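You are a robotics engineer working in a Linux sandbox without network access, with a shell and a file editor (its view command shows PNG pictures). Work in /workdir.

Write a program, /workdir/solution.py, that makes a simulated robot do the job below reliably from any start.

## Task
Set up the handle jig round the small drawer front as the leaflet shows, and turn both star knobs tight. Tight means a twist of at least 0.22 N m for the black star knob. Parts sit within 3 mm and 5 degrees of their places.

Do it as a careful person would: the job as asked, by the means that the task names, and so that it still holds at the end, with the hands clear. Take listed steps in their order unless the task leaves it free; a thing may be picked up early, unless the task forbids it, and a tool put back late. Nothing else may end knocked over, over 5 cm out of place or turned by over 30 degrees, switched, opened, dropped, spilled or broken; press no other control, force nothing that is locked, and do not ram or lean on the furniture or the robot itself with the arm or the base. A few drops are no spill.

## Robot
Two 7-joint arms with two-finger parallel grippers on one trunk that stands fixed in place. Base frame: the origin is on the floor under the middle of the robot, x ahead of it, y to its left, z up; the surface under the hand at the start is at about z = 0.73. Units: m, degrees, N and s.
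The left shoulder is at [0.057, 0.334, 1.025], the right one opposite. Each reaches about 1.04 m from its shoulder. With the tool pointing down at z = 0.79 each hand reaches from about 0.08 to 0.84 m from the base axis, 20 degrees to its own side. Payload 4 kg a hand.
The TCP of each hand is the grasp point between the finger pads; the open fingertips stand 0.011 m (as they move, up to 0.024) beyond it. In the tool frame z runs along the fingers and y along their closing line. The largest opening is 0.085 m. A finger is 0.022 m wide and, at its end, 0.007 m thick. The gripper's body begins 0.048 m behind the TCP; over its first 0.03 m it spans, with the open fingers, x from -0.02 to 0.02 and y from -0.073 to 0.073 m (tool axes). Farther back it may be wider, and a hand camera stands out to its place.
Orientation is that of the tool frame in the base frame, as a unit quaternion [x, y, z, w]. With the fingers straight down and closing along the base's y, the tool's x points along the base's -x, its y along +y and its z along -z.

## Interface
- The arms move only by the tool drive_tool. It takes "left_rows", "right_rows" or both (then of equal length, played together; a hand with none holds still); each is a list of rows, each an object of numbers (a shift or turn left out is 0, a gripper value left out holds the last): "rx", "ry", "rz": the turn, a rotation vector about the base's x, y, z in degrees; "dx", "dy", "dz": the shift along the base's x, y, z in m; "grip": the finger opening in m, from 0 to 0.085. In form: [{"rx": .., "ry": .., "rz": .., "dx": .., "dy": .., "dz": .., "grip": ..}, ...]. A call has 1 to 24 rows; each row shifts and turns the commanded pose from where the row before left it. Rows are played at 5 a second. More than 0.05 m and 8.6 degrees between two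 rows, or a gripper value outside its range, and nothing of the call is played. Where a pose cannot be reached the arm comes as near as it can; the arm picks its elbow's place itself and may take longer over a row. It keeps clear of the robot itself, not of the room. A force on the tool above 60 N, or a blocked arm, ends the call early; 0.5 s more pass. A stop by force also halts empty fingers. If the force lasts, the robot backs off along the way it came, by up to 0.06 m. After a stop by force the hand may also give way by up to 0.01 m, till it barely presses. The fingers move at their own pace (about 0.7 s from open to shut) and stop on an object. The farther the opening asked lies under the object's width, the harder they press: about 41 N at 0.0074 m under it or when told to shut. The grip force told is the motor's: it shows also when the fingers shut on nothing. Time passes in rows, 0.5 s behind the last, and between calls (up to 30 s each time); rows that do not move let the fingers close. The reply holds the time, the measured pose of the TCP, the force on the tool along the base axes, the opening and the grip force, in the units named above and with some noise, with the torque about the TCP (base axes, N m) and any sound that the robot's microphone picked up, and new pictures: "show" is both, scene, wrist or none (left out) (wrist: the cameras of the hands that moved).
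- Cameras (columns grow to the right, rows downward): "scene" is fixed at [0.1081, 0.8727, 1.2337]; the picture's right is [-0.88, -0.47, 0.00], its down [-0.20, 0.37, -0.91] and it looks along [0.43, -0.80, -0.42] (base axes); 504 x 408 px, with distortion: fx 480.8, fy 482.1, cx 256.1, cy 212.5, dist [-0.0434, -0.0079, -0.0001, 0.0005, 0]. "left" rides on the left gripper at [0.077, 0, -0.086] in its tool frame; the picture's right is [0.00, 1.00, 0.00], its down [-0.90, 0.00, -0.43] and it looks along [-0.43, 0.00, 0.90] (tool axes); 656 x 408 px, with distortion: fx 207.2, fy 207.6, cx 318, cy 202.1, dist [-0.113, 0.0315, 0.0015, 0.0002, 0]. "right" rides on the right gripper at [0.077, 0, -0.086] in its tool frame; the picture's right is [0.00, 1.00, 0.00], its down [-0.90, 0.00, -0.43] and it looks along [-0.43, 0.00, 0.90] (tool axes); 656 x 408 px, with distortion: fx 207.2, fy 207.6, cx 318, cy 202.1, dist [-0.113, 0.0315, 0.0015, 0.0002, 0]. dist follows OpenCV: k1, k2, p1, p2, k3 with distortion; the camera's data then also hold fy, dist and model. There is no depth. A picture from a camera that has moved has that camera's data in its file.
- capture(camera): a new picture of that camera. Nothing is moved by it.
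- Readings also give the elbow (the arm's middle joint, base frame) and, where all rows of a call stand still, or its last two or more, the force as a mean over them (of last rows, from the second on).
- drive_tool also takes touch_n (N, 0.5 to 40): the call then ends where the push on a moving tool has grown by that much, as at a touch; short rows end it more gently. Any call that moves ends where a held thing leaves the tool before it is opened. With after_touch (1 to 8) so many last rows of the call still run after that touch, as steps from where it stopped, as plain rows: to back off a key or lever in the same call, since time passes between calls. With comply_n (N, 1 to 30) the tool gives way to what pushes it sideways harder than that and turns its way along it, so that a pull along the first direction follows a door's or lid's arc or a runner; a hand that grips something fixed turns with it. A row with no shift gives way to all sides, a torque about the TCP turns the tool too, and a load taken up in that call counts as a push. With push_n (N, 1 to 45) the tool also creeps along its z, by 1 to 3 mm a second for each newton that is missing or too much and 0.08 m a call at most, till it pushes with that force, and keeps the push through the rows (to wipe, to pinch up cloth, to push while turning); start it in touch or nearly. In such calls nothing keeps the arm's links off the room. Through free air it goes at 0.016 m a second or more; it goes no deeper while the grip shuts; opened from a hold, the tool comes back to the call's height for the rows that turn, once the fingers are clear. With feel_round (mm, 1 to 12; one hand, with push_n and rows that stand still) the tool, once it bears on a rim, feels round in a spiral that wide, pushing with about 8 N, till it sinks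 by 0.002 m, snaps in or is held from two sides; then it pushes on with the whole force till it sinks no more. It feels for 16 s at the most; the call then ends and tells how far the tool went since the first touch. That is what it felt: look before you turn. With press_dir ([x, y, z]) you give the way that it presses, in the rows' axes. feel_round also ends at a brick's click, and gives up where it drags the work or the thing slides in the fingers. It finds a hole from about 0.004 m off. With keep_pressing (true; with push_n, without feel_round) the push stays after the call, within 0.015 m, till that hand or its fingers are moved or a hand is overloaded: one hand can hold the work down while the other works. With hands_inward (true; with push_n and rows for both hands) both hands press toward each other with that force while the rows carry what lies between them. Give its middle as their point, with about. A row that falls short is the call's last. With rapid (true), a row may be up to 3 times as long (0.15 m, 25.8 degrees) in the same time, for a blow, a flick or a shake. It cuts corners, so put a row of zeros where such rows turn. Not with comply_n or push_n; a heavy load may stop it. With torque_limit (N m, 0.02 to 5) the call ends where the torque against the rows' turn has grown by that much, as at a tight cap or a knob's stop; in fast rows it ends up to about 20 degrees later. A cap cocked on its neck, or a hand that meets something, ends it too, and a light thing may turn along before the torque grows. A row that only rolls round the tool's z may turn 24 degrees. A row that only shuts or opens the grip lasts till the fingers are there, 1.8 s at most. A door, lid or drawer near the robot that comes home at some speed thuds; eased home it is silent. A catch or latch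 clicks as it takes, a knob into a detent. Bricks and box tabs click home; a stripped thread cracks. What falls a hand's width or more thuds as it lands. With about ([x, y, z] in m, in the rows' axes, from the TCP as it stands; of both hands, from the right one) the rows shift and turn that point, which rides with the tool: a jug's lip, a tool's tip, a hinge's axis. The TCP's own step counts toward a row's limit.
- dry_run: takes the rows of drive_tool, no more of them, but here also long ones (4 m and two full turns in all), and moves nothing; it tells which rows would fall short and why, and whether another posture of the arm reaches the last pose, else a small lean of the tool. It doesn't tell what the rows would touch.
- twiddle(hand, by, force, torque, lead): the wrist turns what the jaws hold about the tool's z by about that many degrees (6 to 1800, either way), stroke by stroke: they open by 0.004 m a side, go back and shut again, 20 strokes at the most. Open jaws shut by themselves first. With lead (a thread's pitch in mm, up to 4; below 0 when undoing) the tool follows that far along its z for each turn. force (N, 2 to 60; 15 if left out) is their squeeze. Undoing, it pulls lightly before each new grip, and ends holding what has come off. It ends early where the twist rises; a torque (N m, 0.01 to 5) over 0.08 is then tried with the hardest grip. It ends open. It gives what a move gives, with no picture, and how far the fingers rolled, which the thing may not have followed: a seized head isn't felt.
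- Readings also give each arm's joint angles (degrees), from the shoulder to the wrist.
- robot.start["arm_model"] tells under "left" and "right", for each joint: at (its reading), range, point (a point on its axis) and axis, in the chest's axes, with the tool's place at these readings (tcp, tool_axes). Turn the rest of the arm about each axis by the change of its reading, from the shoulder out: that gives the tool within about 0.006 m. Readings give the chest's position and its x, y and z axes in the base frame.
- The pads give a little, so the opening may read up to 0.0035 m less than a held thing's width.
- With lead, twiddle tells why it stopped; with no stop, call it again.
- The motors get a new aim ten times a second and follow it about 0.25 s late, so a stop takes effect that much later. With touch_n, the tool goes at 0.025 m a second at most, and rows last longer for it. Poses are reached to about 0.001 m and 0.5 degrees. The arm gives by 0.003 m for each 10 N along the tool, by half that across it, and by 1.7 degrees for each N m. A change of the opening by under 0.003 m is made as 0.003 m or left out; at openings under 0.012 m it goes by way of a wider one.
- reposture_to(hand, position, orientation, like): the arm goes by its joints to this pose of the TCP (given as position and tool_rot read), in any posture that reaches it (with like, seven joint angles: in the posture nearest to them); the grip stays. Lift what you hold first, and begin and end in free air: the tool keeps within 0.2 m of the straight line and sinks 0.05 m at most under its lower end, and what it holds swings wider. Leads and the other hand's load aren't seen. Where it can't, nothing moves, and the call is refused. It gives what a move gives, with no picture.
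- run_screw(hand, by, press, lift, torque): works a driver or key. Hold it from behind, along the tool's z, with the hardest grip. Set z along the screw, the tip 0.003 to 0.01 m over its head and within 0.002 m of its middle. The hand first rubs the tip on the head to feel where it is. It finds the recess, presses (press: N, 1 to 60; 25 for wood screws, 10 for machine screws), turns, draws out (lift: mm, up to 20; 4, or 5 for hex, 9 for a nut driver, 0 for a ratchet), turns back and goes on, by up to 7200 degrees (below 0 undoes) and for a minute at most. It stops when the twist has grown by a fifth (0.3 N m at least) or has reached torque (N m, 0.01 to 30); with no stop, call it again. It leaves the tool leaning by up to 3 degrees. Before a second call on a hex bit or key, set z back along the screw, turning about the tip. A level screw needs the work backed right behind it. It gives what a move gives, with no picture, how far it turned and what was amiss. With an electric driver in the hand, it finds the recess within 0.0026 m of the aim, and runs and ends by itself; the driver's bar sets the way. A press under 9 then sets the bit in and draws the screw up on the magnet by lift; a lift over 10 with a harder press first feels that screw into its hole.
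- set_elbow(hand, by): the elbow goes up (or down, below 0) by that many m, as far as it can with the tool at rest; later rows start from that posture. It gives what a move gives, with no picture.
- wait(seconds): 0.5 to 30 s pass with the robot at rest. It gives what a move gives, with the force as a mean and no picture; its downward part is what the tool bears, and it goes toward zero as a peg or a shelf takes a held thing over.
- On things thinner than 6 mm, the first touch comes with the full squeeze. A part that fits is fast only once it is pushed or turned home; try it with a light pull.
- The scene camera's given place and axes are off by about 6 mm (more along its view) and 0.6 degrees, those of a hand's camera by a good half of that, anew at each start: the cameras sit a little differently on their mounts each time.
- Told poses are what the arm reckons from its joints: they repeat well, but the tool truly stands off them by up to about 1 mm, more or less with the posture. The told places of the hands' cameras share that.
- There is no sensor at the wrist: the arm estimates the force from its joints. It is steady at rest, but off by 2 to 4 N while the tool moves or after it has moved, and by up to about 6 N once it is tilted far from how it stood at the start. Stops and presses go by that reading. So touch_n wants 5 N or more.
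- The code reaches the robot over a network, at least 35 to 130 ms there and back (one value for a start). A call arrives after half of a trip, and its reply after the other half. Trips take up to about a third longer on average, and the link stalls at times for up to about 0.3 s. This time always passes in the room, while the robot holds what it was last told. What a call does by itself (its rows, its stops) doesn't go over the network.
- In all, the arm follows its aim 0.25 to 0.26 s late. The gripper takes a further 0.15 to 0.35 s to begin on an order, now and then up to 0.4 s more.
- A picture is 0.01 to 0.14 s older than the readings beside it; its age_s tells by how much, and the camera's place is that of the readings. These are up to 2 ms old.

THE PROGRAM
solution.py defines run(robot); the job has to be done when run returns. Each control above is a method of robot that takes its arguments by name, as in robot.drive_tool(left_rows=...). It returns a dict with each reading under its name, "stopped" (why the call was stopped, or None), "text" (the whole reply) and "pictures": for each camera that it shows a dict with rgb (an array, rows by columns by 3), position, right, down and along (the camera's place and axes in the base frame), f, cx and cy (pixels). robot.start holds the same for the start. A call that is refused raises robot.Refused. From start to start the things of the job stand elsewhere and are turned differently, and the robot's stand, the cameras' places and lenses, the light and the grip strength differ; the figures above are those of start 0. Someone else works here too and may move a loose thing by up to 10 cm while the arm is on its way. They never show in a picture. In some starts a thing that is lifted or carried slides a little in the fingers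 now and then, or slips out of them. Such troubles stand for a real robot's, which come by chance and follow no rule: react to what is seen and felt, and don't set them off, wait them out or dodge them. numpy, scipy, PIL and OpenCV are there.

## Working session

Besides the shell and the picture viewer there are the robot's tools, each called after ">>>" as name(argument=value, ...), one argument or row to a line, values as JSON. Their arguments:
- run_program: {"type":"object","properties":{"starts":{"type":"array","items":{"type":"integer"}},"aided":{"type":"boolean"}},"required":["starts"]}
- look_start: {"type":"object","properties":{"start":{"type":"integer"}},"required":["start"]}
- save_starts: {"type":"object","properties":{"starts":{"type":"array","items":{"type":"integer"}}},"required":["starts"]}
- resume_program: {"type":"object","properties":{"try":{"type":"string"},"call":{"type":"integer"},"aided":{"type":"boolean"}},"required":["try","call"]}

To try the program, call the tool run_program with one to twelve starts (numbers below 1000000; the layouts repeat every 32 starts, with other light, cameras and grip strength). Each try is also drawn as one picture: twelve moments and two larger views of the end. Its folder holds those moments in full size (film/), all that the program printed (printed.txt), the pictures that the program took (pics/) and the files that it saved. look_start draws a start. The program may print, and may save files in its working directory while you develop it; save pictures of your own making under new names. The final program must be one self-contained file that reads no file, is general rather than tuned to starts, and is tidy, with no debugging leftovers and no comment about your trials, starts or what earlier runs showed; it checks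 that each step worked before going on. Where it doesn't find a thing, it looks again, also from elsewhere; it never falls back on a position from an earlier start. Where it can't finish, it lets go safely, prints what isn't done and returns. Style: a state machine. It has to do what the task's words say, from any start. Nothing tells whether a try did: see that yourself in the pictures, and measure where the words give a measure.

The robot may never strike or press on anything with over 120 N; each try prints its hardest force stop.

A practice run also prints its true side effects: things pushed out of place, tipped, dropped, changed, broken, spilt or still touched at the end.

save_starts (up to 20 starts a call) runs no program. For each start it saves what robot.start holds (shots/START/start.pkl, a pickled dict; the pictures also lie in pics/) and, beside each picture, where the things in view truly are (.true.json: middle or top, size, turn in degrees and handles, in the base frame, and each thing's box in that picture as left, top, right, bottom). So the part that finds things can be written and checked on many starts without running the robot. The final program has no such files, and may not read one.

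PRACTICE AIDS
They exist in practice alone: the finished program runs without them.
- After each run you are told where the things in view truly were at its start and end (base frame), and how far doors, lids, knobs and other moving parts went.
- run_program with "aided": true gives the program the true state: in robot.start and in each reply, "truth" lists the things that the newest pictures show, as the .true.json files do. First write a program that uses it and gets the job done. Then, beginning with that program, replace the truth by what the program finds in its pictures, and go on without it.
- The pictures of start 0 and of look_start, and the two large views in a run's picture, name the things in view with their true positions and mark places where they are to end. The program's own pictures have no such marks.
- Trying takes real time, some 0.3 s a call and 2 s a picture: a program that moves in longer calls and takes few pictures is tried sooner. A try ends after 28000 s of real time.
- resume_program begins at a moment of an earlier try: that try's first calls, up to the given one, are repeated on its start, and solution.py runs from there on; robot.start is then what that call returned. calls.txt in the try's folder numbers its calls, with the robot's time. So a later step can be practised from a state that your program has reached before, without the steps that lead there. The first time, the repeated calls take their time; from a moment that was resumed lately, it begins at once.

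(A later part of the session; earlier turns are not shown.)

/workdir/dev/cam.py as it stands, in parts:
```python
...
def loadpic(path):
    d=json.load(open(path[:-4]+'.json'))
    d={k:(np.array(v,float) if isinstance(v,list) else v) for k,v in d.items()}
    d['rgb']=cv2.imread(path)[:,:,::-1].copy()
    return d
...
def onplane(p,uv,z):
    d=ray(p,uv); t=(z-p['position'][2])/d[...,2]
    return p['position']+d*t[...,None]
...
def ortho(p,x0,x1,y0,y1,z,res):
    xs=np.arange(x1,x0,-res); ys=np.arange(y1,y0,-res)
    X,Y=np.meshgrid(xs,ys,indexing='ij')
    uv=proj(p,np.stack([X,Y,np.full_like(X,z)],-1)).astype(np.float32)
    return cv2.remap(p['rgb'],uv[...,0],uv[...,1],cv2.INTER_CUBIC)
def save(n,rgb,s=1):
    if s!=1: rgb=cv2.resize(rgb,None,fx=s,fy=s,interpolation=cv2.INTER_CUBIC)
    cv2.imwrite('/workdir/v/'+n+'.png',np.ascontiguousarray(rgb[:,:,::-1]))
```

>>> run_program(
  starts=[0,1,32],
  aided=true,
)

```text
start 0: the program ran to its end; ended at 232 s after 165 calls; force stops 0; side effects: none; picture: runs/007_start0/film.png
truly, at the start (base frame, m): brass dog middle [0.433, 0.217, 0.747], turned 97.0 degrees; brass dog middle [0.355, 0.353, 0.747], turned -34.0 degrees; brass dog middle [0.746, 0.406, 0.747], turned -141.0 degrees; brass dog middle [0.434, 0.057, 0.747], turned -116.0 degrees; silver drill bush middle [0.456, 0.318, 0.741], turned 78.0 degrees; silver drill bush middle [0.455, 0.179, 0.741], turned 7.0 degrees; black drill bush middle [0.431, 0.27, 0.741], turned -174.0 degrees; small drawer front middle [0.46, -0.165, 0.739], turned -166.0 degrees; dowelled fence middle [0.603, -0.21, 0.749], turned -90.0 degrees; red guide bar middle [0.725, 0.06, 0.746], turned -90.0 degrees; spacer block middle [0.806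, -0.317, 0.739], turned 66.0 degrees; thick washer middle [0.735, 0.355, 0.766], turned -90.0 degrees; spacer block middle [0.751, -0.136, 0.739], turned -57.0 degrees; thick washer middle [0.735, 0.295, 0.766], turned -90.0 degrees; black star knob middle [0.681, -0.138, 0.74], turned 97.0 degrees; black star knob middle [0.802, -0.254, 0.74], turned 76.0 degrees
truly, at the end (base frame, m): brass dog middle [0.433, 0.217, 0.747], turned 97.0 degrees; brass dog middle [0.354, 0.353, 0.747], turned -33.0 degrees; brass dog middle [0.746, 0.406, 0.747], turned -141.0 degrees; brass dog middle [0.434, 0.056, 0.747], turned -116.0 degrees; silver drill bush middle [0.456, 0.318, 0.741], turned 81.0 degrees; silver drill bush middle [0.505, 0.178, 0.741], turned 11.0 degrees; black drill bush middle [0.431, 0.27, 0.741], turned -173.0 degrees; small drawer front middle [0.46, -0.165, 0.739], turned -166.0 degrees; dowelled fence middle [0.603, -0.21, 0.749], turned -90.0 degrees; red guide bar middle [0.725, 0.06, 0.746], turned -90.0 degrees; spacer block middle [0.806, -0.317, 0.739], turned 66.0 degrees; thick washer middle [0.735, 0.355, 0.766], turned -90.0 degrees; spacer block middle [0.751, -0.136, 0.739], turned -57.0 degrees; thick washer middle [0.735, 0.295, 0.766], turned -90.0 degrees; black star knob middle [0.681, -0.138, 0.74], turned 97.0 degrees; black star knob middle [0.802, -0.254, 0.74], turned 76.0 degrees
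<class 'list'>
brass dog [0.433 0.217 0.747] 0 0.0199 [0.0199, 0.0199, 0.0199, 0.0199, 0.0199] touch at 0.3 20.3
brass dog [0.433 0.217 0.747] 1 0.0199 [0.0199, 0.0199, 0.0199, 0.0199, 0.0199] touch at -0.6 34.0
brass dog [0.433 0.217 0.747] 2 0.0199 [0.0199, 0.0199, 0.0199, 0.0199, 0.0199] touch at 0.3 47.7
brass dog [0.355 0.353 0.747] 0 0.0199 [0.0199, 0.0199, 0.0199, 0.0199, 0.0199] touch at -0.1 62.6
brass dog [0.355 0.353 0.747] 1 0.0199 [0.0199, 0.0199, 0.0199, 0.0199, 0.0199] touch at 0.1 76.1
brass dog [0.355 0.353 0.747] 2 0.0199 [0.0199, 0.0199, 0.0199, 0.0199, 0.0199] touch at -0.5 89.6
brass dog [0.434 0.057 0.747] 0 0.0196 [0.0196, 0.0196, 0.0196, 0.0196, 0.0196] touch at -0.4 105.3
brass dog [0.434 0.057 0.747] 1 0.0196 [0.0196, 0.0196, 0.0196, 0.0196, 0.0196] touch at -0.1 118.9
brass dog [0.434 0.057 0.747] 2 0.0196 [0.0196, 0.0196, 0.0196, 0.0196, 0.0196] touch at 0.0 132.7
silver drill bush [0.456 0.318 0.741] 0 0.0204 [0.0204, 0.0204, 0.0204, 0.0204, 0.0204] touch at 0.1 148.5
silver drill bush [0.456 0.318 0.741] 1 0.0204 [0.0204, 0.0204, 0.0204, 0.0204, 0.0204] touch at 0.3 162.6
silver drill bush [0.456 0.318 0.741] 2 0.0204 [0.0204, 0.0204, 0.0204, 0.0204, 0.0204] touch at 0.1 176.5
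silver drill bush [0.455 0.179 0.741] 0 0.0199 [0.0199, 0.0199, 0.0] LOST 186.4 stopped in row 5 (left hand): the held thing left the tool; the commanded pose is now the measured one
black drill bush [0.431 0.27  0.741] 0 0.0204 [0.0204, 0.0204, 0.0204, 0.0204, 0.0204] touch at -0.2 201.5
black drill bush [0.431 0.27  0.741] 1 0.0204 [0.0204, 0.0204, 0.0204, 0.0204, 0.0204] touch at 0.2 215.7
black drill bush [0.431 0.27  0.741] 2 0.0204 [0.0204, 0.0204, 0.0204, 0.0204, 0.0204] touch at 0.2 229.4

start 1: the program ran to its end; ended at 236 s after 157 calls; force stops 0; side effects: none; picture: runs/007_start1/film.png
truly, at the start (base frame, m): brass dog middle [0.43, 0.305, 0.747], turned 155.0 degrees; brass dog middle [0.432, 0.107, 0.747], turned 30.0 degrees; brass dog middle [0.391, 0.378, 0.747], turned -42.0 degrees; brass dog middle [0.444, 0.171, 0.747], turned 6.0 degrees; silver drill bush middle [0.474, 0.398, 0.741], turned -49.0 degrees; silver drill bush middle [0.617, 0.259, 0.741], turned 6.0 degrees; black drill bush middle [0.512, 0.253, 0.741], turned -110.0 degrees; small drawer front middle [0.389, -0.257, 0.739], turned 178.0 degrees; dowelled fence middle [0.472, -0.047, 0.746], turned 89.0 degrees; red guide bar middle [0.725, 0.06, 0.746], turned -90.0 degrees; spacer block middle [0.454, -0.17, 0.739], turned 132.0 degrees; thick washer middle [0.735, 0.355, 0.766], turned -90.0 degrees; spacer block middle [0.722, -0.189, 0.739], turned -119.0 degrees; thick washer middle [0.735, 0.295, 0.766], turned -90.0 degrees; black star knob middle [0.798, -0.178, 0.74], turned 110.0 degrees; black star knob middle [0.721, -0.338, 0.74], turned -160.0 degrees
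truly, at the end (base frame, m): brass dog middle [0.43, 0.305, 0.747], turned 155.0 degrees; brass dog middle [0.432, 0.108, 0.747], turned 30.0 degrees; brass dog middle [0.391, 0.378, 0.747], turned -42.0 degrees; brass dog middle [0.445, 0.17, 0.747], turned 5.0 degrees; silver drill bush middle [0.474, 0.397, 0.741], turned -50.0 degrees; silver drill bush middle [0.617, 0.259, 0.741], turned 6.0 degrees; black drill bush middle [0.512, 0.253, 0.741], turned -110.0 degrees; small drawer front middle [0.389, -0.257, 0.739], turned 178.0 degrees; dowelled fence middle [0.472, -0.047, 0.746], turned 89.0 degrees; red guide bar middle [0.725, 0.06, 0.746], turned -90.0 degrees; spacer block middle [0.454, -0.17, 0.739], turned 132.0 degrees; thick washer middle [0.735, 0.355, 0.766], turned -90.0 degrees; spacer block middle [0.722, -0.189, 0.739], turned -119.0 degrees; thick washer middle [0.735, 0.295, 0.766], turned -90.0 degrees; black star knob middle [0.798, -0.178, 0.74], turned 110.0 degrees; black star knob middle [0.721, -0.338, 0.74], turned -160.0 degrees
<class 'list'>
brass dog [0.43  0.305 0.747] 0 0.0195 [0.0195, 0.0195, 0.0195, 0.0195, 0.0195] touch at 0.5 21.4
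brass dog [0.43  0.305 0.747] 1 0.0195 [0.0195, 0.0195, 0.0195, 0.0195, 0.0195] touch at -0.3 35.9
brass dog [0.43  0.305 0.747] 2 0.0195 [0.0195, 0.0195, 0.0195, 0.0195, 0.0195] touch at -0.3 50.4
brass dog [0.432 0.107 0.747] 0 0.02 [0.02, 0.02, 0.02, 0.02, 0.02] touch at 0.3 66.8
brass dog [0.432 0.107 0.747] 1 0.02 [0.02, 0.02, 0.02, 0.02, 0.02] touch at 0.6 81.7
brass dog [0.432 0.107 0.747] 2 0.02 [0.02, 0.02, 0.02, 0.02, 0.02] touch at -0.2 96.4
brass dog [0.391 0.378 0.747] 0 0.02 [0.02, 0.02, 0.02, 0.02, 0.02] touch at 0.6 112.8
brass dog [0.391 0.378 0.747] 1 0.02 [0.02, 0.02, 0.02, 0.02, 0.02] touch at 0.4 127.2
brass dog [0.391 0.378 0.747] 2 0.02 [0.02, 0.02, 0.02, 0.02, 0.02] touch at 0.2 141.9
brass dog [0.444 0.171 0.747] 0 0.02 [0.02, 0.02, 0.02, 0.02, 0.02] touch at -0.2 158.0
brass dog [0.444 0.171 0.747] 1 0.02 [0.02, 0.02, 0.02, 0.02, 0.02] touch at 0.2 172.4
brass dog [0.444 0.171 0.747] 2 0.02 [0.02, 0.02, 0.02, 0.02, 0.02] touch at 0.5 187.3
silver drill bush [0.474 0.398 0.741] 0 0.0208 [0.0208, 0.0208, 0.0208, 0.0208, 0.0208] touch at 0.2 203.9
silver drill bush [0.474 0.398 0.741] 1 0.0208 [0.0208, 0.0208, 0.0208, 0.0208, 0.0208] touch at -0.4 218.8
silver drill bush [0.474 0.398 0.741] 2 0.0208 [0.0208, 0.0208, 0.0208, 0.0208, 0.0208] touch at 0.5 233.3

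start 32: the program ran to its end; ended at 285 s after 188 calls; force stops 0; side effects: none; picture: runs/007_start32/film.png
truly, at the start (base frame, m): brass dog middle [0.433, 0.217, 0.747], turned 97.0 degrees; brass dog middle [0.355, 0.353, 0.747], turned -34.0 degrees; brass dog middle [0.747, 0.405, 0.747], turned -141.0 degrees; brass dog middle [0.434, 0.057, 0.747], turned -116.0 degrees; silver drill bush middle [0.456, 0.318, 0.741], turned 78.0 degrees; silver drill bush middle [0.455, 0.179, 0.741], turned 7.0 degrees; black drill bush middle [0.431, 0.27, 0.741], turned -174.0 degrees; small drawer front middle [0.46, -0.165, 0.739], turned -166.0 degrees; dowelled fence middle [0.603, -0.21, 0.749], turned -90.0 degrees; red guide bar middle [0.725, 0.06, 0.746], turned -90.0 degrees; spacer block middle [0.806, -0.317, 0.739], turned 66.0 degrees; thick washer middle [0.735, 0.355, 0.766], turned -90.0 degrees; spacer block middle [0.751, -0.136, 0.739], turned -57.0 degrees; thick washer middle [0.735, 0.295, 0.766], turned -90.0 degrees; black star knob middle [0.681, -0.138, 0.74], turned 97.0 degrees; black star knob middle [0.802, -0.255, 0.74], turned 76.0 degrees
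truly, at the end (base frame, m): brass dog middle [0.432, 0.217, 0.747], turned 97.0 degrees; brass dog middle [0.355, 0.353, 0.747], turned -34.0 degrees; brass dog middle [0.747, 0.405, 0.747], turned -141.0 degrees; brass dog middle [0.435, 0.056, 0.747], turned -116.0 degrees; silver drill bush middle [0.456, 0.317, 0.741], turned 82.0 degrees; silver drill bush middle [0.456, 0.178, 0.741], turned 12.0 degrees; black drill bush middle [0.431, 0.269, 0.741], turned -168.0 degrees; small drawer front middle [0.46, -0.165, 0.739], turned -166.0 degrees; dowelled fence middle [0.603, -0.21, 0.749], turned -90.0 degrees; red guide bar middle [0.725, 0.06, 0.746], turned -90.0 degrees; spacer block middle [0.806, -0.317, 0.739], turned 66.0 degrees; thick washer middle [0.735, 0.355, 0.766], turned -90.0 degrees; spacer block middle [0.751, -0.136, 0.739], turned -57.0 degrees; thick washer middle [0.735, 0.295, 0.766], turned -90.0 degrees; black star knob middle [0.681, -0.138, 0.74], turned 97.0 degrees; black star knob middle [0.802, -0.255, 0.74], turned 76.0 degrees
<class 'list'>
brass dog [0.433 0.217 0.747] 0 0.02 [0.02, 0.02, 0.02, 0.02, 0.02] touch at -0.3 20.9
brass dog [0.433 0.217 0.747] 1 0.02 [0.02, 0.02, 0.02, 0.02, 0.02] touch at 0.3 35.5
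brass dog [0.433 0.217 0.747] 2 0.02 [0.02, 0.02, 0.02, 0.02, 0.02] touch at 0.0 50.7
brass dog [0.355 0.353 0.747] 0 0.02 [0.02, 0.02, 0.02, 0.02, 0.02] touch at -0.3 66.7
brass dog [0.355 0.353 0.747] 1 0.02 [0.02, 0.02, 0.02, 0.02, 0.02] touch at 0.0 81.2
brass dog [0.355 0.353 0.747] 2 0.02 [0.02, 0.02, 0.02, 0.02, 0.02] touch at 0.2 95.6
brass dog [0.434 0.057 0.747] 0 0.0196 [0.0196, 0.0196, 0.0196, 0.0196, 0.0196] touch at 0.4 113.8
brass dog [0.434 0.057 0.747] 1 0.0196 [0.0196, 0.0196, 0.0196, 0.0196, 0.0196] touch at -0.2 128.7
brass dog [0.434 0.057 0.747] 2 0.0196 [0.0196, 0.0196, 0.0196, 0.0196, 0.0196] touch at 0.1 143.2
silver drill bush [0.456 0.318 0.741] 0 0.0204 [0.0204, 0.0204, 0.0204, 0.0204, 0.0204] touch at -0.4 160.1
silver drill bush [0.456 0.318 0.741] 1 0.02 [0.02, 0.02, 0.02, 0.02, 0.02] touch at 0.1 174.9
silver drill bush [0.456 0.318 0.741] 2 0.02 [0.02, 0.02, 0.02, 0.02, 0.02] touch at -0.1 189.7
silver drill bush [0.455 0.179 0.741] 0 0.02 [0.02, 0.02, 0.02, 0.02, 0.02] touch at 0.0 206.2
silver drill bush [0.455 0.179 0.741] 1 0.02 [0.02, 0.02, 0.02, 0.02, 0.02] touch at 0.2 221.1
silver drill bush [0.455 0.179 0.741] 2 0.02 [0.02, 0.02, 0.02, 0.02, 0.02] touch at 0.0 236.1
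black drill bush [0.431 0.27  0.741] 0 0.0204 [0.0204, 0.0204, 0.0204, 0.0204, 0.0204] touch at -0.1 252.3
black drill bush [0.431 0.27  0.741] 1 0.02 [0.02, 0.02, 0.02, 0.02, 0.02] touch at 0.5 267.5
black drill bush [0.431 0.27  0.741] 2 0.02 [0.02, 0.02, 0.02, 0.02, 0.02] touch at -0.5 282.1
```

```bash
cd /workdir; df -h . | tail -1; stat -c '%y %n' solution.py runs/007*/printed.txt runs/006*/printed.txt runs/005*/printed.txt runs/004*/printed.txt; python3 - <<'E'
import sys,glob; sys.path.insert(0,'/workdir/dev')
from cam import *
p=loadpic('/workdir/shots/0/pics/000_right.png')
print(onplane(p,np.array([[122,25],[150,110],[175,185],[215,325],[400,18]],float),0.73))
p=loadpic('/workdir/shots/29/pics/000_left.png')
save('o',ortho(p,0.1,1.1,-0.3,1.3,0.73,0.001))
E
```

```text
/dev/vda        252G  1.6G   80G   2% /
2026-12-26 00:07:37.321053208 +0000 solution.py
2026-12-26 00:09:14.554947557 +0000 runs/007_start0/printed.txt
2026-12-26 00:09:10.813243925 +0000 runs/007_start1/printed.txt
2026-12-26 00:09:33.362948244 +0000 runs/007_start32/printed.txt
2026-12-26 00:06:52.606942369 +0000 runs/006_start0/printed.txt
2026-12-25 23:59:48.389441248 +0000 runs/005_start0/printed.txt
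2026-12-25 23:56:42.030920053 +0000 runs/004_start0/printed.txt
[[ 0.20695804 -0.51958737  0.73      ]
 [ 0.3428247  -0.51655817  0.73      ]
 [ 0.50421899 -0.50693807  0.73      ]
 [ 1.01443635 -0.53269078  0.73      ]
 [ 0.20064853 -0.03966446  0.73      ]]
```

```bash
cd /workdir; ls; ls dev runs v; cat dev/cam.py; cat dev/truth.py; cat dev/mot.py
```

```text
dev
pics
runs
shots
solution.py
start0
v
dev:
ba1.py
cal0.pkl
cam.py
mot.py
truth.py

runs:
002_start1
004_start0
005_start0
006_start0
007_start0
007_start1
007_start32

v:
o.png
o2.png
s0_left.png
s0_right.png
s0_scene.png
scenes.png
import numpy as np, cv2, json, pickle
def loadpic(path):
    d=json.load(open(path[:-4]+'.json'))
    d={k:(np.array(v,float) if isinstance(v,list) else v) for k,v in d.items()}
    d['rgb']=cv2.imread(path)[:,:,::-1].copy()
    return d
def K(p): return np.array([[p['f'],0,p['cx']],[0,p['fy'],p['cy']],[0,0,1.]])
def Rm(p): return np.array([p['right'],p['down'],p['along']])
def proj(p,X):
    X=np.asarray(X,float); c=(X-p['position'])@Rm(p).T
    x=c[...,0]/c[...,2]; y=c[...,1]/c[...,2]
    k1,k2,p1,p2,k3=p['dist']; r2=x*x+y*y
    s=1+k1*r2+k2*r2*r2+k3*r2**3
    xd=x*s+2*p1*x*y+p2*(r2+2*x*x); yd=y*s+p1*(r2+2*y*y)+2*p2*x*y
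    return np.stack([p['f']*xd+p['cx'],p['fy']*yd+p['cy']],-1)
def ray(p,uv):
    uv=np.asarray(uv,float)
    n=cv2.undistortPointsIter(uv.reshape(-1,1,2),K(p),np.array(p['dist']),None,None,(3,50,1e-9)).reshape(-1,2)
    d=np.c_[n,np.ones(len(n))]@Rm(p)
    return (d/np.linalg.norm(d,axis=1,keepdims=True)).reshape(uv.shape[:-1]+(3,))
def onplane(p,uv,z):
    d=ray(p,uv); t=(z-p['position'][2])/d[...,2]
    return p['position']+d*t[...,None]
def tri(ps,uvs):
    A=np.zeros((3,3));b=np.zeros(3)
    for p,uv in zip(ps,uvs):
        d=ray(p,np.array(uv,float)); M=np.eye(3)-np.outer(d,d); A+=M; b+=M@p['position']
    return np.linalg.solve(A,b)
def ortho(p,x0,x1,y0,y1,z,res):
    xs=np.arange(x1,x0,-res); ys=np.arange(y1,y0,-res)
    X,Y=np.meshgrid(xs,ys,indexing='ij')
    uv=proj(p,np.stack([X,Y,np.full_like(X,z)],-1)).astype(np.float32)
    return cv2.remap(p['rgb'],uv[...,0],uv[...,1],cv2.INTER_CUBIC)
def save(n,rgb,s=1):
    if s!=1: rgb=cv2.resize(rgb,None,fx=s,fy=s,interpolation=cv2.INTER_CUBIC)
    cv2.imwrite('/workdir/v/'+n+'.png',np.ascontiguousarray(rgb[:,:,::-1]))
import json
def load(i):
    seen={}
    for c in ['scene','right','left']:
        for t in json.load(open(f'/workdir/shots/{i}/pics/000_{c}.true.json'))['things']:
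            seen[(t['name'],tuple(t['centre']))]=t
    return [seen[k] for k in sorted(seen)]
import numpy as np, time, pickle
from scipy.spatial.transform import Rotation as Rot
np.set_printoptions(precision=4,suppress=True,linewidth=200)
DOWN=Rot.from_quat([0,1,0,0])
def ori(yaw=0,pitch=0,roll=0):
    # pitch>0: camera high
    return Rot.from_euler('z',yaw,degrees=True)*Rot.from_euler('y',pitch,degrees=True)*Rot.from_euler('x',roll,degrees=True)*DOWN
LOG=[]
def short(r):
    return ' | '.join(l for l in r['text'].split('\n') if not l.startswith(('left_','right_','chest','truth','t:')) and 'joints allow' not in l)[:600]
class Arm:
    def __init__(s,robot,h):
        s.r=robot; s.h=h; s.last=robot.start; s.sync()
    def sync(s): s.cp=s.p; s.cR=s.R
    @property
    def p(s): return np.array(s.last[s.h+'_position'])
    @property
    def R(s): return Rot.from_quat(s.last[s.h+'_tool_rot'])
    @property
    def F(s): return np.array(s.last[s.h+'_contact_force'])
    @property
    def M(s): return np.array(s.last[s.h+'_moment'])
    @property
    def gap(s): return s.last[s.h+'_finger_gap']
    def say(s,tag):
        print(f"{tag}: t{s.last['t']} p",s.p,'err',(s.p-s.cp)*1e3,'rot',np.round((s.R*s.cR.inv()).as_rotvec(degrees=True),2),'F',s.F,'M',s.M,'gap',s.gap,s.last[s.h+'_grip_force'],'j',np.round(s.last[s.h+'_joint angles']).astype(int),short(s.last))
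    def rows(s,rows,**k):
        s.last=s.r.drive_tool(**{s.h+'_rows':rows},**k)
        for r in rows:
            s.cp=s.cp+[r.get(a,0) for a in('dx','dy','dz')]; s.cR=Rot.from_rotvec([r.get(a,0) for a in('rx','ry','rz')],degrees=True)*s.cR
        if s.last['stopped'] or 'push_n' in k: s.sync()
        return s.last
    def go(s,p=None,R=None,grip=None,step=0.045,astep=8.,still=0,**k):
        p=s.cp if p is None else np.array(p,float); R=s.cR if R is None else R
        d=p-s.cp; rv=(R*s.cR.inv()).as_rotvec(degrees=True)
        n=int(max(1,np.ceil(np.linalg.norm(d)/step),np.ceil(np.linalg.norm(rv)/astep)))
        row=dict(zip(['dx','dy','dz','rx','ry','rz'],map(float,np.r_[d,rv]/n)))
        if grip is not None: row['grip']=grip
        rows=[row]*n+[dict(dx=0)]*still
        while rows:
            kk=dict(k)
            if len(rows)>24: kk.pop('show',None)
            r=s.rows(rows[:24],**kk); rows=rows[24:]
            if r['stopped']: break
        return r
    def grip(s,g,**k): return s.rows([dict(grip=g),dict(dx=0)],**k)
    def home(s,p,yaw,like):
        s.last=s.r.reposture_to(hand=s.h,position=list(map(float,p)),orientation=list(map(float,ori(yaw).as_quat())),like=like); s.cp=np.array(p,float); s.cR=ori(yaw)
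    def snap(s,tag):
        r=s.rows([dict(dx=0)],show='wrist')
        LOG.append(dict(tag=tag,hand=s.h,pic=r['pictures'][s.h],p=s.p,q=s.R.as_quat(),gap=s.gap,truth=r.get('truth')))
        pickle.dump(LOG,open('log.pkl','wb'))
        return r
```

```bash
cd /workdir; cat dev/ba1.py; cat solution.py | tail -60; ls shots/0 shots/0/pics; cat shots/0/pics/*scene.true.json | head -80
```

```text
import sys,glob; sys.path.insert(0,'/workdir/dev')
from cam import *
from scipy.spatial.transform import Rotation as Rot
from scipy.optimize import least_squares
from scipy.ndimage import map_coordinates, gaussian_filter
np.set_printoptions(precision=4,suppress=True,linewidth=200)
L=pickle.load(open('/workdir/runs/005_start0/log.pkl','rb'))
def corr(p,c):
    q=dict(p); R=Rm(p); q['position']=p['position']+c[:3]@R
    R2=Rot.from_rotvec(c[3:6]).as_matrix().T@R
    q['right'],q['down'],q['along']=R2
    if len(c)>6:
        q['f']=p['f']+c[6]; q['fy']=p['fy']+c[6]; q['cx']=p['cx']+c[7]; q['cy']=p['cy']+c[8]; q['dist']=p['dist']+np.array([c[9],c[10],0,0,0])
    return q
# geometry g: dogs back x,y ; dogs end x,y ; r ; fence x,y,r ; screw x,y,r ; half x, half y
g0=np.array([.039,.055,0,.096,.009,-.039,.045,.006,.056,.136,.0035,.072,.15])
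def model(g):
    a=np.linspace(0,2*np.pi,24,endpoint=False); c=np.c_[np.cos(a),np.sin(a),0*a]
    P=[];N=[];I=[]
    circ=[(g[0],g[1],g[4]),(g[0],-g[1],g[4]),(g[2],g[3],g[4]),(g[2],-g[3],g[4]),(g[5],g[6],g[7]),(g[5],-g[6],g[7])]+[(sx*g[8],sy*g[9],g[10]) for sx in(1,-1) for sy in (1,-1)]
    for k,(x,y,r) in enumerate(circ):
        P.append([x,y,0]+r*c); N.append(c); I+= [k]*len(a)
    t=np.linspace(-.95,.95,20)
    for s in (1,-1):
        P.append(np.c_[s*g[11]+0*t,t*.15,0*t]); N.append(np.tile([-s,0,0],(20,1))); I+=[10]*20
        P.append(np.c_[t*.072,s*g[12]+0*t,0*t]); N.append(np.tile([0,-s,0],(20,1))); I+=[11]*20
    return np.vstack(P),np.vstack(N),np.array(I)
def place(P,b): return Rot.from_euler('z',b[3]).apply(P)+b[:3]
def measure(p,P,N,w):
    u=proj(p,P); T=np.cross([0,0,1.],N); t=proj(p,P+1e-4*T)-u; n=np.c_[t[:,1],-t[:,0]]; n/=np.linalg.norm(n,axis=1,keepdims=True)
    n*=np.sign(np.sum(n*(proj(p,P+1e-4*N)-u),1))[:,None]
    ts=np.arange(-w,w+.01,.25); S=u[:,None]+ts[None,:,None]*n[:,None]
    gray=p['rgb'].astype(float)@[.4,.4,.2]
    if GAM: gray=(gray/255)**2.2*255
    v=map_coordinates(gaussian_filter(gray,.6),[S[...,1],S[...,0]],order=3,mode='nearest')
    d=v[:,2:]-v[:,:-2]; k=np.clip(d.argmax(1),1,d.shape[1]-2); i=np.arange(len(k))
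    a,b,c=d[i,k-1],d[i,k],d[i,k+1]; off=np.clip(.5*(a-c)/(a-2*b+c-1e-9),-1,1)
    tt=ts[1:-1][k]+off*.25
    cc=(P-p['position'])@Rm(p).T
    ok=(b>4)&(u[:,0]>8)&(u[:,0]<648)&(u[:,1]>8)&(u[:,1]<400)&(v[:,-1]>90)&(np.hypot(cc[:,0],cc[:,1])/cc[:,2]<1.7)&(cc[:,2]>0)
    ok&=~((u[:,1]>228)&((np.abs(u[:,0]-315)>68)|(u[:,1]>330)))
    return u+tt[:,None]*n,n,ok
GAM=int(sys.argv[1]) if len(sys.argv)>1 else 0
res={}
for h,idx in (('right',[0,1,2,3,4,7,8,9,11,12]),('left',[18,19,20,21,22,23,16])):
    x=np.r_[.6,.06,.752,0,np.zeros(11),g0]
    for it,w in enumerate([8,6,4,3,2,2,2,2]):
        P,N,I=model(x[15:]); Pw=place(P,x[:4]); Nw=Rot.from_euler('z',x[3]).apply(N)
        M=[measure(corr(L[i]['pic'],x[4:15]),Pw,Nw,w) for i in idx]
        def f(x,split=False):
            Pw=place(model(x[15:])[0],x[:4]); r=[]
            for i,(u,n,ok) in zip(idx,M):
                r.append(np.sum((proj(corr(L[i]['pic'],x[4:15]),Pw)-u)*n,1)[ok])
            if split: return r
            return np.concatenate(r+[x[4:7]/.01,x[7:10]/.02,x[10:15]/np.array([1,1,1,.01,.01])*(100 if it<7 else .3),(x[15:]-g0)/(1e-5 if it<3 else .01)])
        s=least_squares(f,x,loss='soft_l1',f_scale=.3,x_scale='jac'); x=s.x
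        if it>=6:
            print(h,'base',x[:4],'cam',x[4:7]*1e3,np.degrees(x[7:10]),x[10:15]); print('  geo',x[15:]*1e3); print('  mad',[round(float(np.median(np.abs(r))),2) for r in f(x,1)],[len(r) for r in f(x,1)])
        if it==6: res[h]=x[4:10].copy()
pickle.dump(res,open('/workdir/dev/cal0.pkl','wb'))
    @property
    def R(s): return Rot.from_quat(s.last[s.h+'_tool_rot'])
    @property
    def F(s): return np.array(s.last[s.h+'_contact_force'])
    @property
    def M(s): return np.array(s.last[s.h+'_moment'])
    @property
    def gap(s): return s.last[s.h+'_finger_gap']
    def say(s,tag):
        print(f"{tag}: t{s.last['t']} p",s.p,'err',(s.p-s.cp)*1e3,'rot',np.round((s.R*s.cR.inv()).as_rotvec(degrees=True),2),'F',s.F,'M',s.M,'gap',s.gap,s.last[s.h+'_grip_force'],'j',np.round(s.last[s.h+'_joint angles']).astype(int),short(s.last))
    def rows(s,rows,**k):
        s.last=s.r.drive_tool(**{s.h+'_rows':rows},**k)
        for r in rows:
            s.cp=s.cp+[r.get(a,0) for a in('dx','dy','dz')]; s.cR=Rot.from_rotvec([r.get(a,0) for a in('rx','ry','rz')],degrees=True)*s.cR
        if s.last['stopped'] or 'push_n' in k: s.sync()
        return s.last
    def go(s,p=None,R=None,grip=None,step=0.045,astep=8.,still=0,**k):
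        p=s.cp if p is None else np.array(p,float); R=s.cR if R is None else R
        d=p-s.cp; rv=(R*s.cR.inv()).as_rotvec(degrees=True)
        n=int(max(1,np.ceil(np.linalg.norm(d)/step),np.ceil(np.linalg.norm(rv)/astep)))
        row=dict(zip(['dx','dy','dz','rx','ry','rz'],map(float,np.r_[d,rv]/n)))
        if grip is not None: row['grip']=grip
        rows=[row]*n+[dict(dx=0)]*still
        while rows:
            kk=dict(k)
            if len(rows)>24: kk.pop('show',None)
            r=s.rows(rows[:24],**kk); rows=rows[24:]
            if r['stopped']: break
        return r
    def grip(s,g,**k): return s.rows([dict(grip=g),dict(dx=0)],**k)
    def home(s,p,yaw,like):
        s.last=s.r.reposture_to(hand=s.h,position=list(map(float,p)),orientation=list(map(float,ori(yaw).as_quat())),like=like); s.cp=np.array(p,float); s.cR=ori(yaw)
    def snap(s,tag):
        r=s.rows([dict(dx=0)],show='wrist')
        LOG.append(dict(tag=tag,hand=s.h,pic=r['pictures'][s.h],p=s.p,q=s.R.as_quat(),gap=s.gap,truth=r.get('truth')))
        pickle.dump(LOG,open('log.pkl','wb'))
        return r
def things(robot,name):
    return [t for t in robot.start['truth'] if name in t['name'] and not t['tilt']]
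def run(robot):
    Rr=Arm(robot,'right'); L=Arm(robot,'left')
    print(type(robot.start['truth']))
    Rr.home([0.42,-0.35,0.98],-90,[0,25,0,95,0,60,90])
    L.home([0.42,0.35,0.98],90,[0,25,0,95,0,60,90])
    T=[t for t in things(robot,'dog')+things(robot,'bush') if t['centre'][0]<0.50 and t['centre'][1]<0.4]
    for t in T:
        c=np.array(t['centre']); z=t['foot_top_z'][1]+0.024-0.012
        L.go([c[0],c[1],0.83],ori(120),grip=0.034)
        for rep in range(3):
            L.go([c[0],c[1],z],step=0.02)
            L.grip(0.0); g0=L.gap; gs=[]
            if g0<0.01: print('missed',t['name'],c); L.grip(0.034); L.go([c[0],c[1],0.83]); break
            for p in ([0,0,0.01],[0,0,0.06],[0.1,0,0.06],[0,0,0.06],[0,0,0.01]):
                L.go(np.array([c[0],c[1],z])+p,step=0.02); gs.append(L.gap)
                if L.gap<0.01: break
            if L.gap<0.01:
                print(t['name'],c,rep,g0,gs,'LOST',L.last['t'],short(L.last)); L.grip(0.034); L.go([c[0],c[1],0.83]); break
            L.go([c[0],c[1],z-0.004],step=0.002,touch_n=5)
            print(t['name'],c,rep,g0,gs,'touch at',round((L.p[2]-z)*1e3,1),L.last['t'])
            L.grip(0.034); L.go([c[0],c[1],0.83])
shots/0:
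pics
start.pkl

shots/0/pics:
000_left.json
000_left.png
000_left.true.json
000_right.json
000_right.png
000_right.true.json
000_scene.json
000_scene.png
000_scene.true.json
{"time_s": 0.0, "things": [{"name": "brass dog", "centre": [0.433, 0.217, 0.747], "size": [0.02, 0.02, 0.034], "yaw": 97.0, "tilt": 0, "foot_top_z": [0.73, 0.763], "box": [267, 275, 278, 295]}, {"name": "brass dog", "centre": [0.355, 0.353, 0.747], "size": [0.02, 0.02, 0.034], "yaw": -34.0, "tilt": 0, "foot_top_z": [0.73, 0.763], "box": [271, 330, 285, 355]}, {"name": "brass dog", "centre": [0.746, 0.406, 0.747], "size": [0.02, 0.02, 0.034], "yaw": -141.0, "tilt": 0, "foot_top_z": [0.73, 0.763], "box": [61, 277, 75, 298]}, {"name": "brass dog", "centre": [0.434, 0.057, 0.747], "size": [0.02, 0.02, 0.034], "yaw": -116.0, "tilt": 0, "foot_top_z": [0.73, 0.763], "box": [303, 237, 313, 255]}, {"name": "silver drill bush", "centre": [0.456, 0.318, 0.741], "size": [0.021, 0.02, 0.023], "yaw": 78.0, "tilt": 0, "foot_top_z": [0.73, 0.753], "box": [226, 305, 239, 322]}, {"name": "silver drill bush", "centre": [0.455, 0.179, 0.741], "size": [0.021, 0.02, 0.023], "yaw": 7.0, "tilt": 0, "foot_top_z": [0.73, 0.753], "box": [266, 266, 277, 276]}, {"name": "black drill bush", "centre": [0.431, 0.27, 0.741], "size": [0.021, 0.02, 0.023], "yaw": -174.0, "tilt": 0, "foot_top_z": [0.73, 0.753], "box": [254, 294, 266, 311]}, {"name": "small drawer front", "centre": [0.46, -0.165, 0.739], "size": [0.17, 0.056, 0.018], "yaw": -166.0, "tilt": 0, "foot_top_z": [0.73, 0.748], "box": [298, 197, 369, 220]}, {"name": "dowelled fence", "centre": [0.603, -0.21, 0.749], "size": [0.14, 0.02, 0.031], "yaw": -90.0, "tilt": 0, "foot_top_z": [0.734, 0.765], "box": [273, 173, 303, 197]}, {"name": "red guide bar", "centre": [0.725, 0.06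, 0.746], "size": [0.29, 0.04, 0.012], "yaw": -90.0, "tilt": 0, "foot_top_z": [0.74, 0.752], "box": [144, 192, 232, 248]}, {"name": "spacer block", "centre": [0.806, -0.317, 0.739], "size": [0.032, 0.032, 0.019], "yaw": 66.0, "tilt": 0, "foot_top_z": [0.73, 0.749], "box": [236, 162, 250, 172]}, {"name": "thick washer", "centre": [0.735, 0.355, 0.766], "size": [0.024, 0.023, 0.004], "yaw": -90.0, "tilt": 0, "foot_top_z": [0.764, 0.768], "box": [85, 263, 99, 272]}, {"name": "spacer block", "centre": [0.751, -0.136, 0.739], "size": [0.032, 0.032, 0.019], "yaw": -57.0, "tilt": 0, "foot_top_z": [0.73, 0.749], "box": [221, 184, 232, 195]}, {"name": "thick washer", "centre": [0.735, 0.295, 0.766], "size": [0.024, 0.023, 0.004], "yaw": -90.0, "tilt": 0, "foot_top_z": [0.764, 0.768], "box": [109, 250, 122, 257]}, {"name": "black star knob", "centre": [0.681, -0.138, 0.74], "size": [0.04, 0.038, 0.021], "yaw": 97.0, "tilt": 0, "foot_top_z": [0.73, 0.751], "box": [243, 188, 258, 199]}, {"name": "black star knob", "centre": [0.802, -0.254, 0.74], "size": [0.04, 0.038, 0.021], "yaw": 76.0, "tilt": 0, "foot_top_z": [0.73, 0.751], "box": [227, 167, 240, 177]}]}
```

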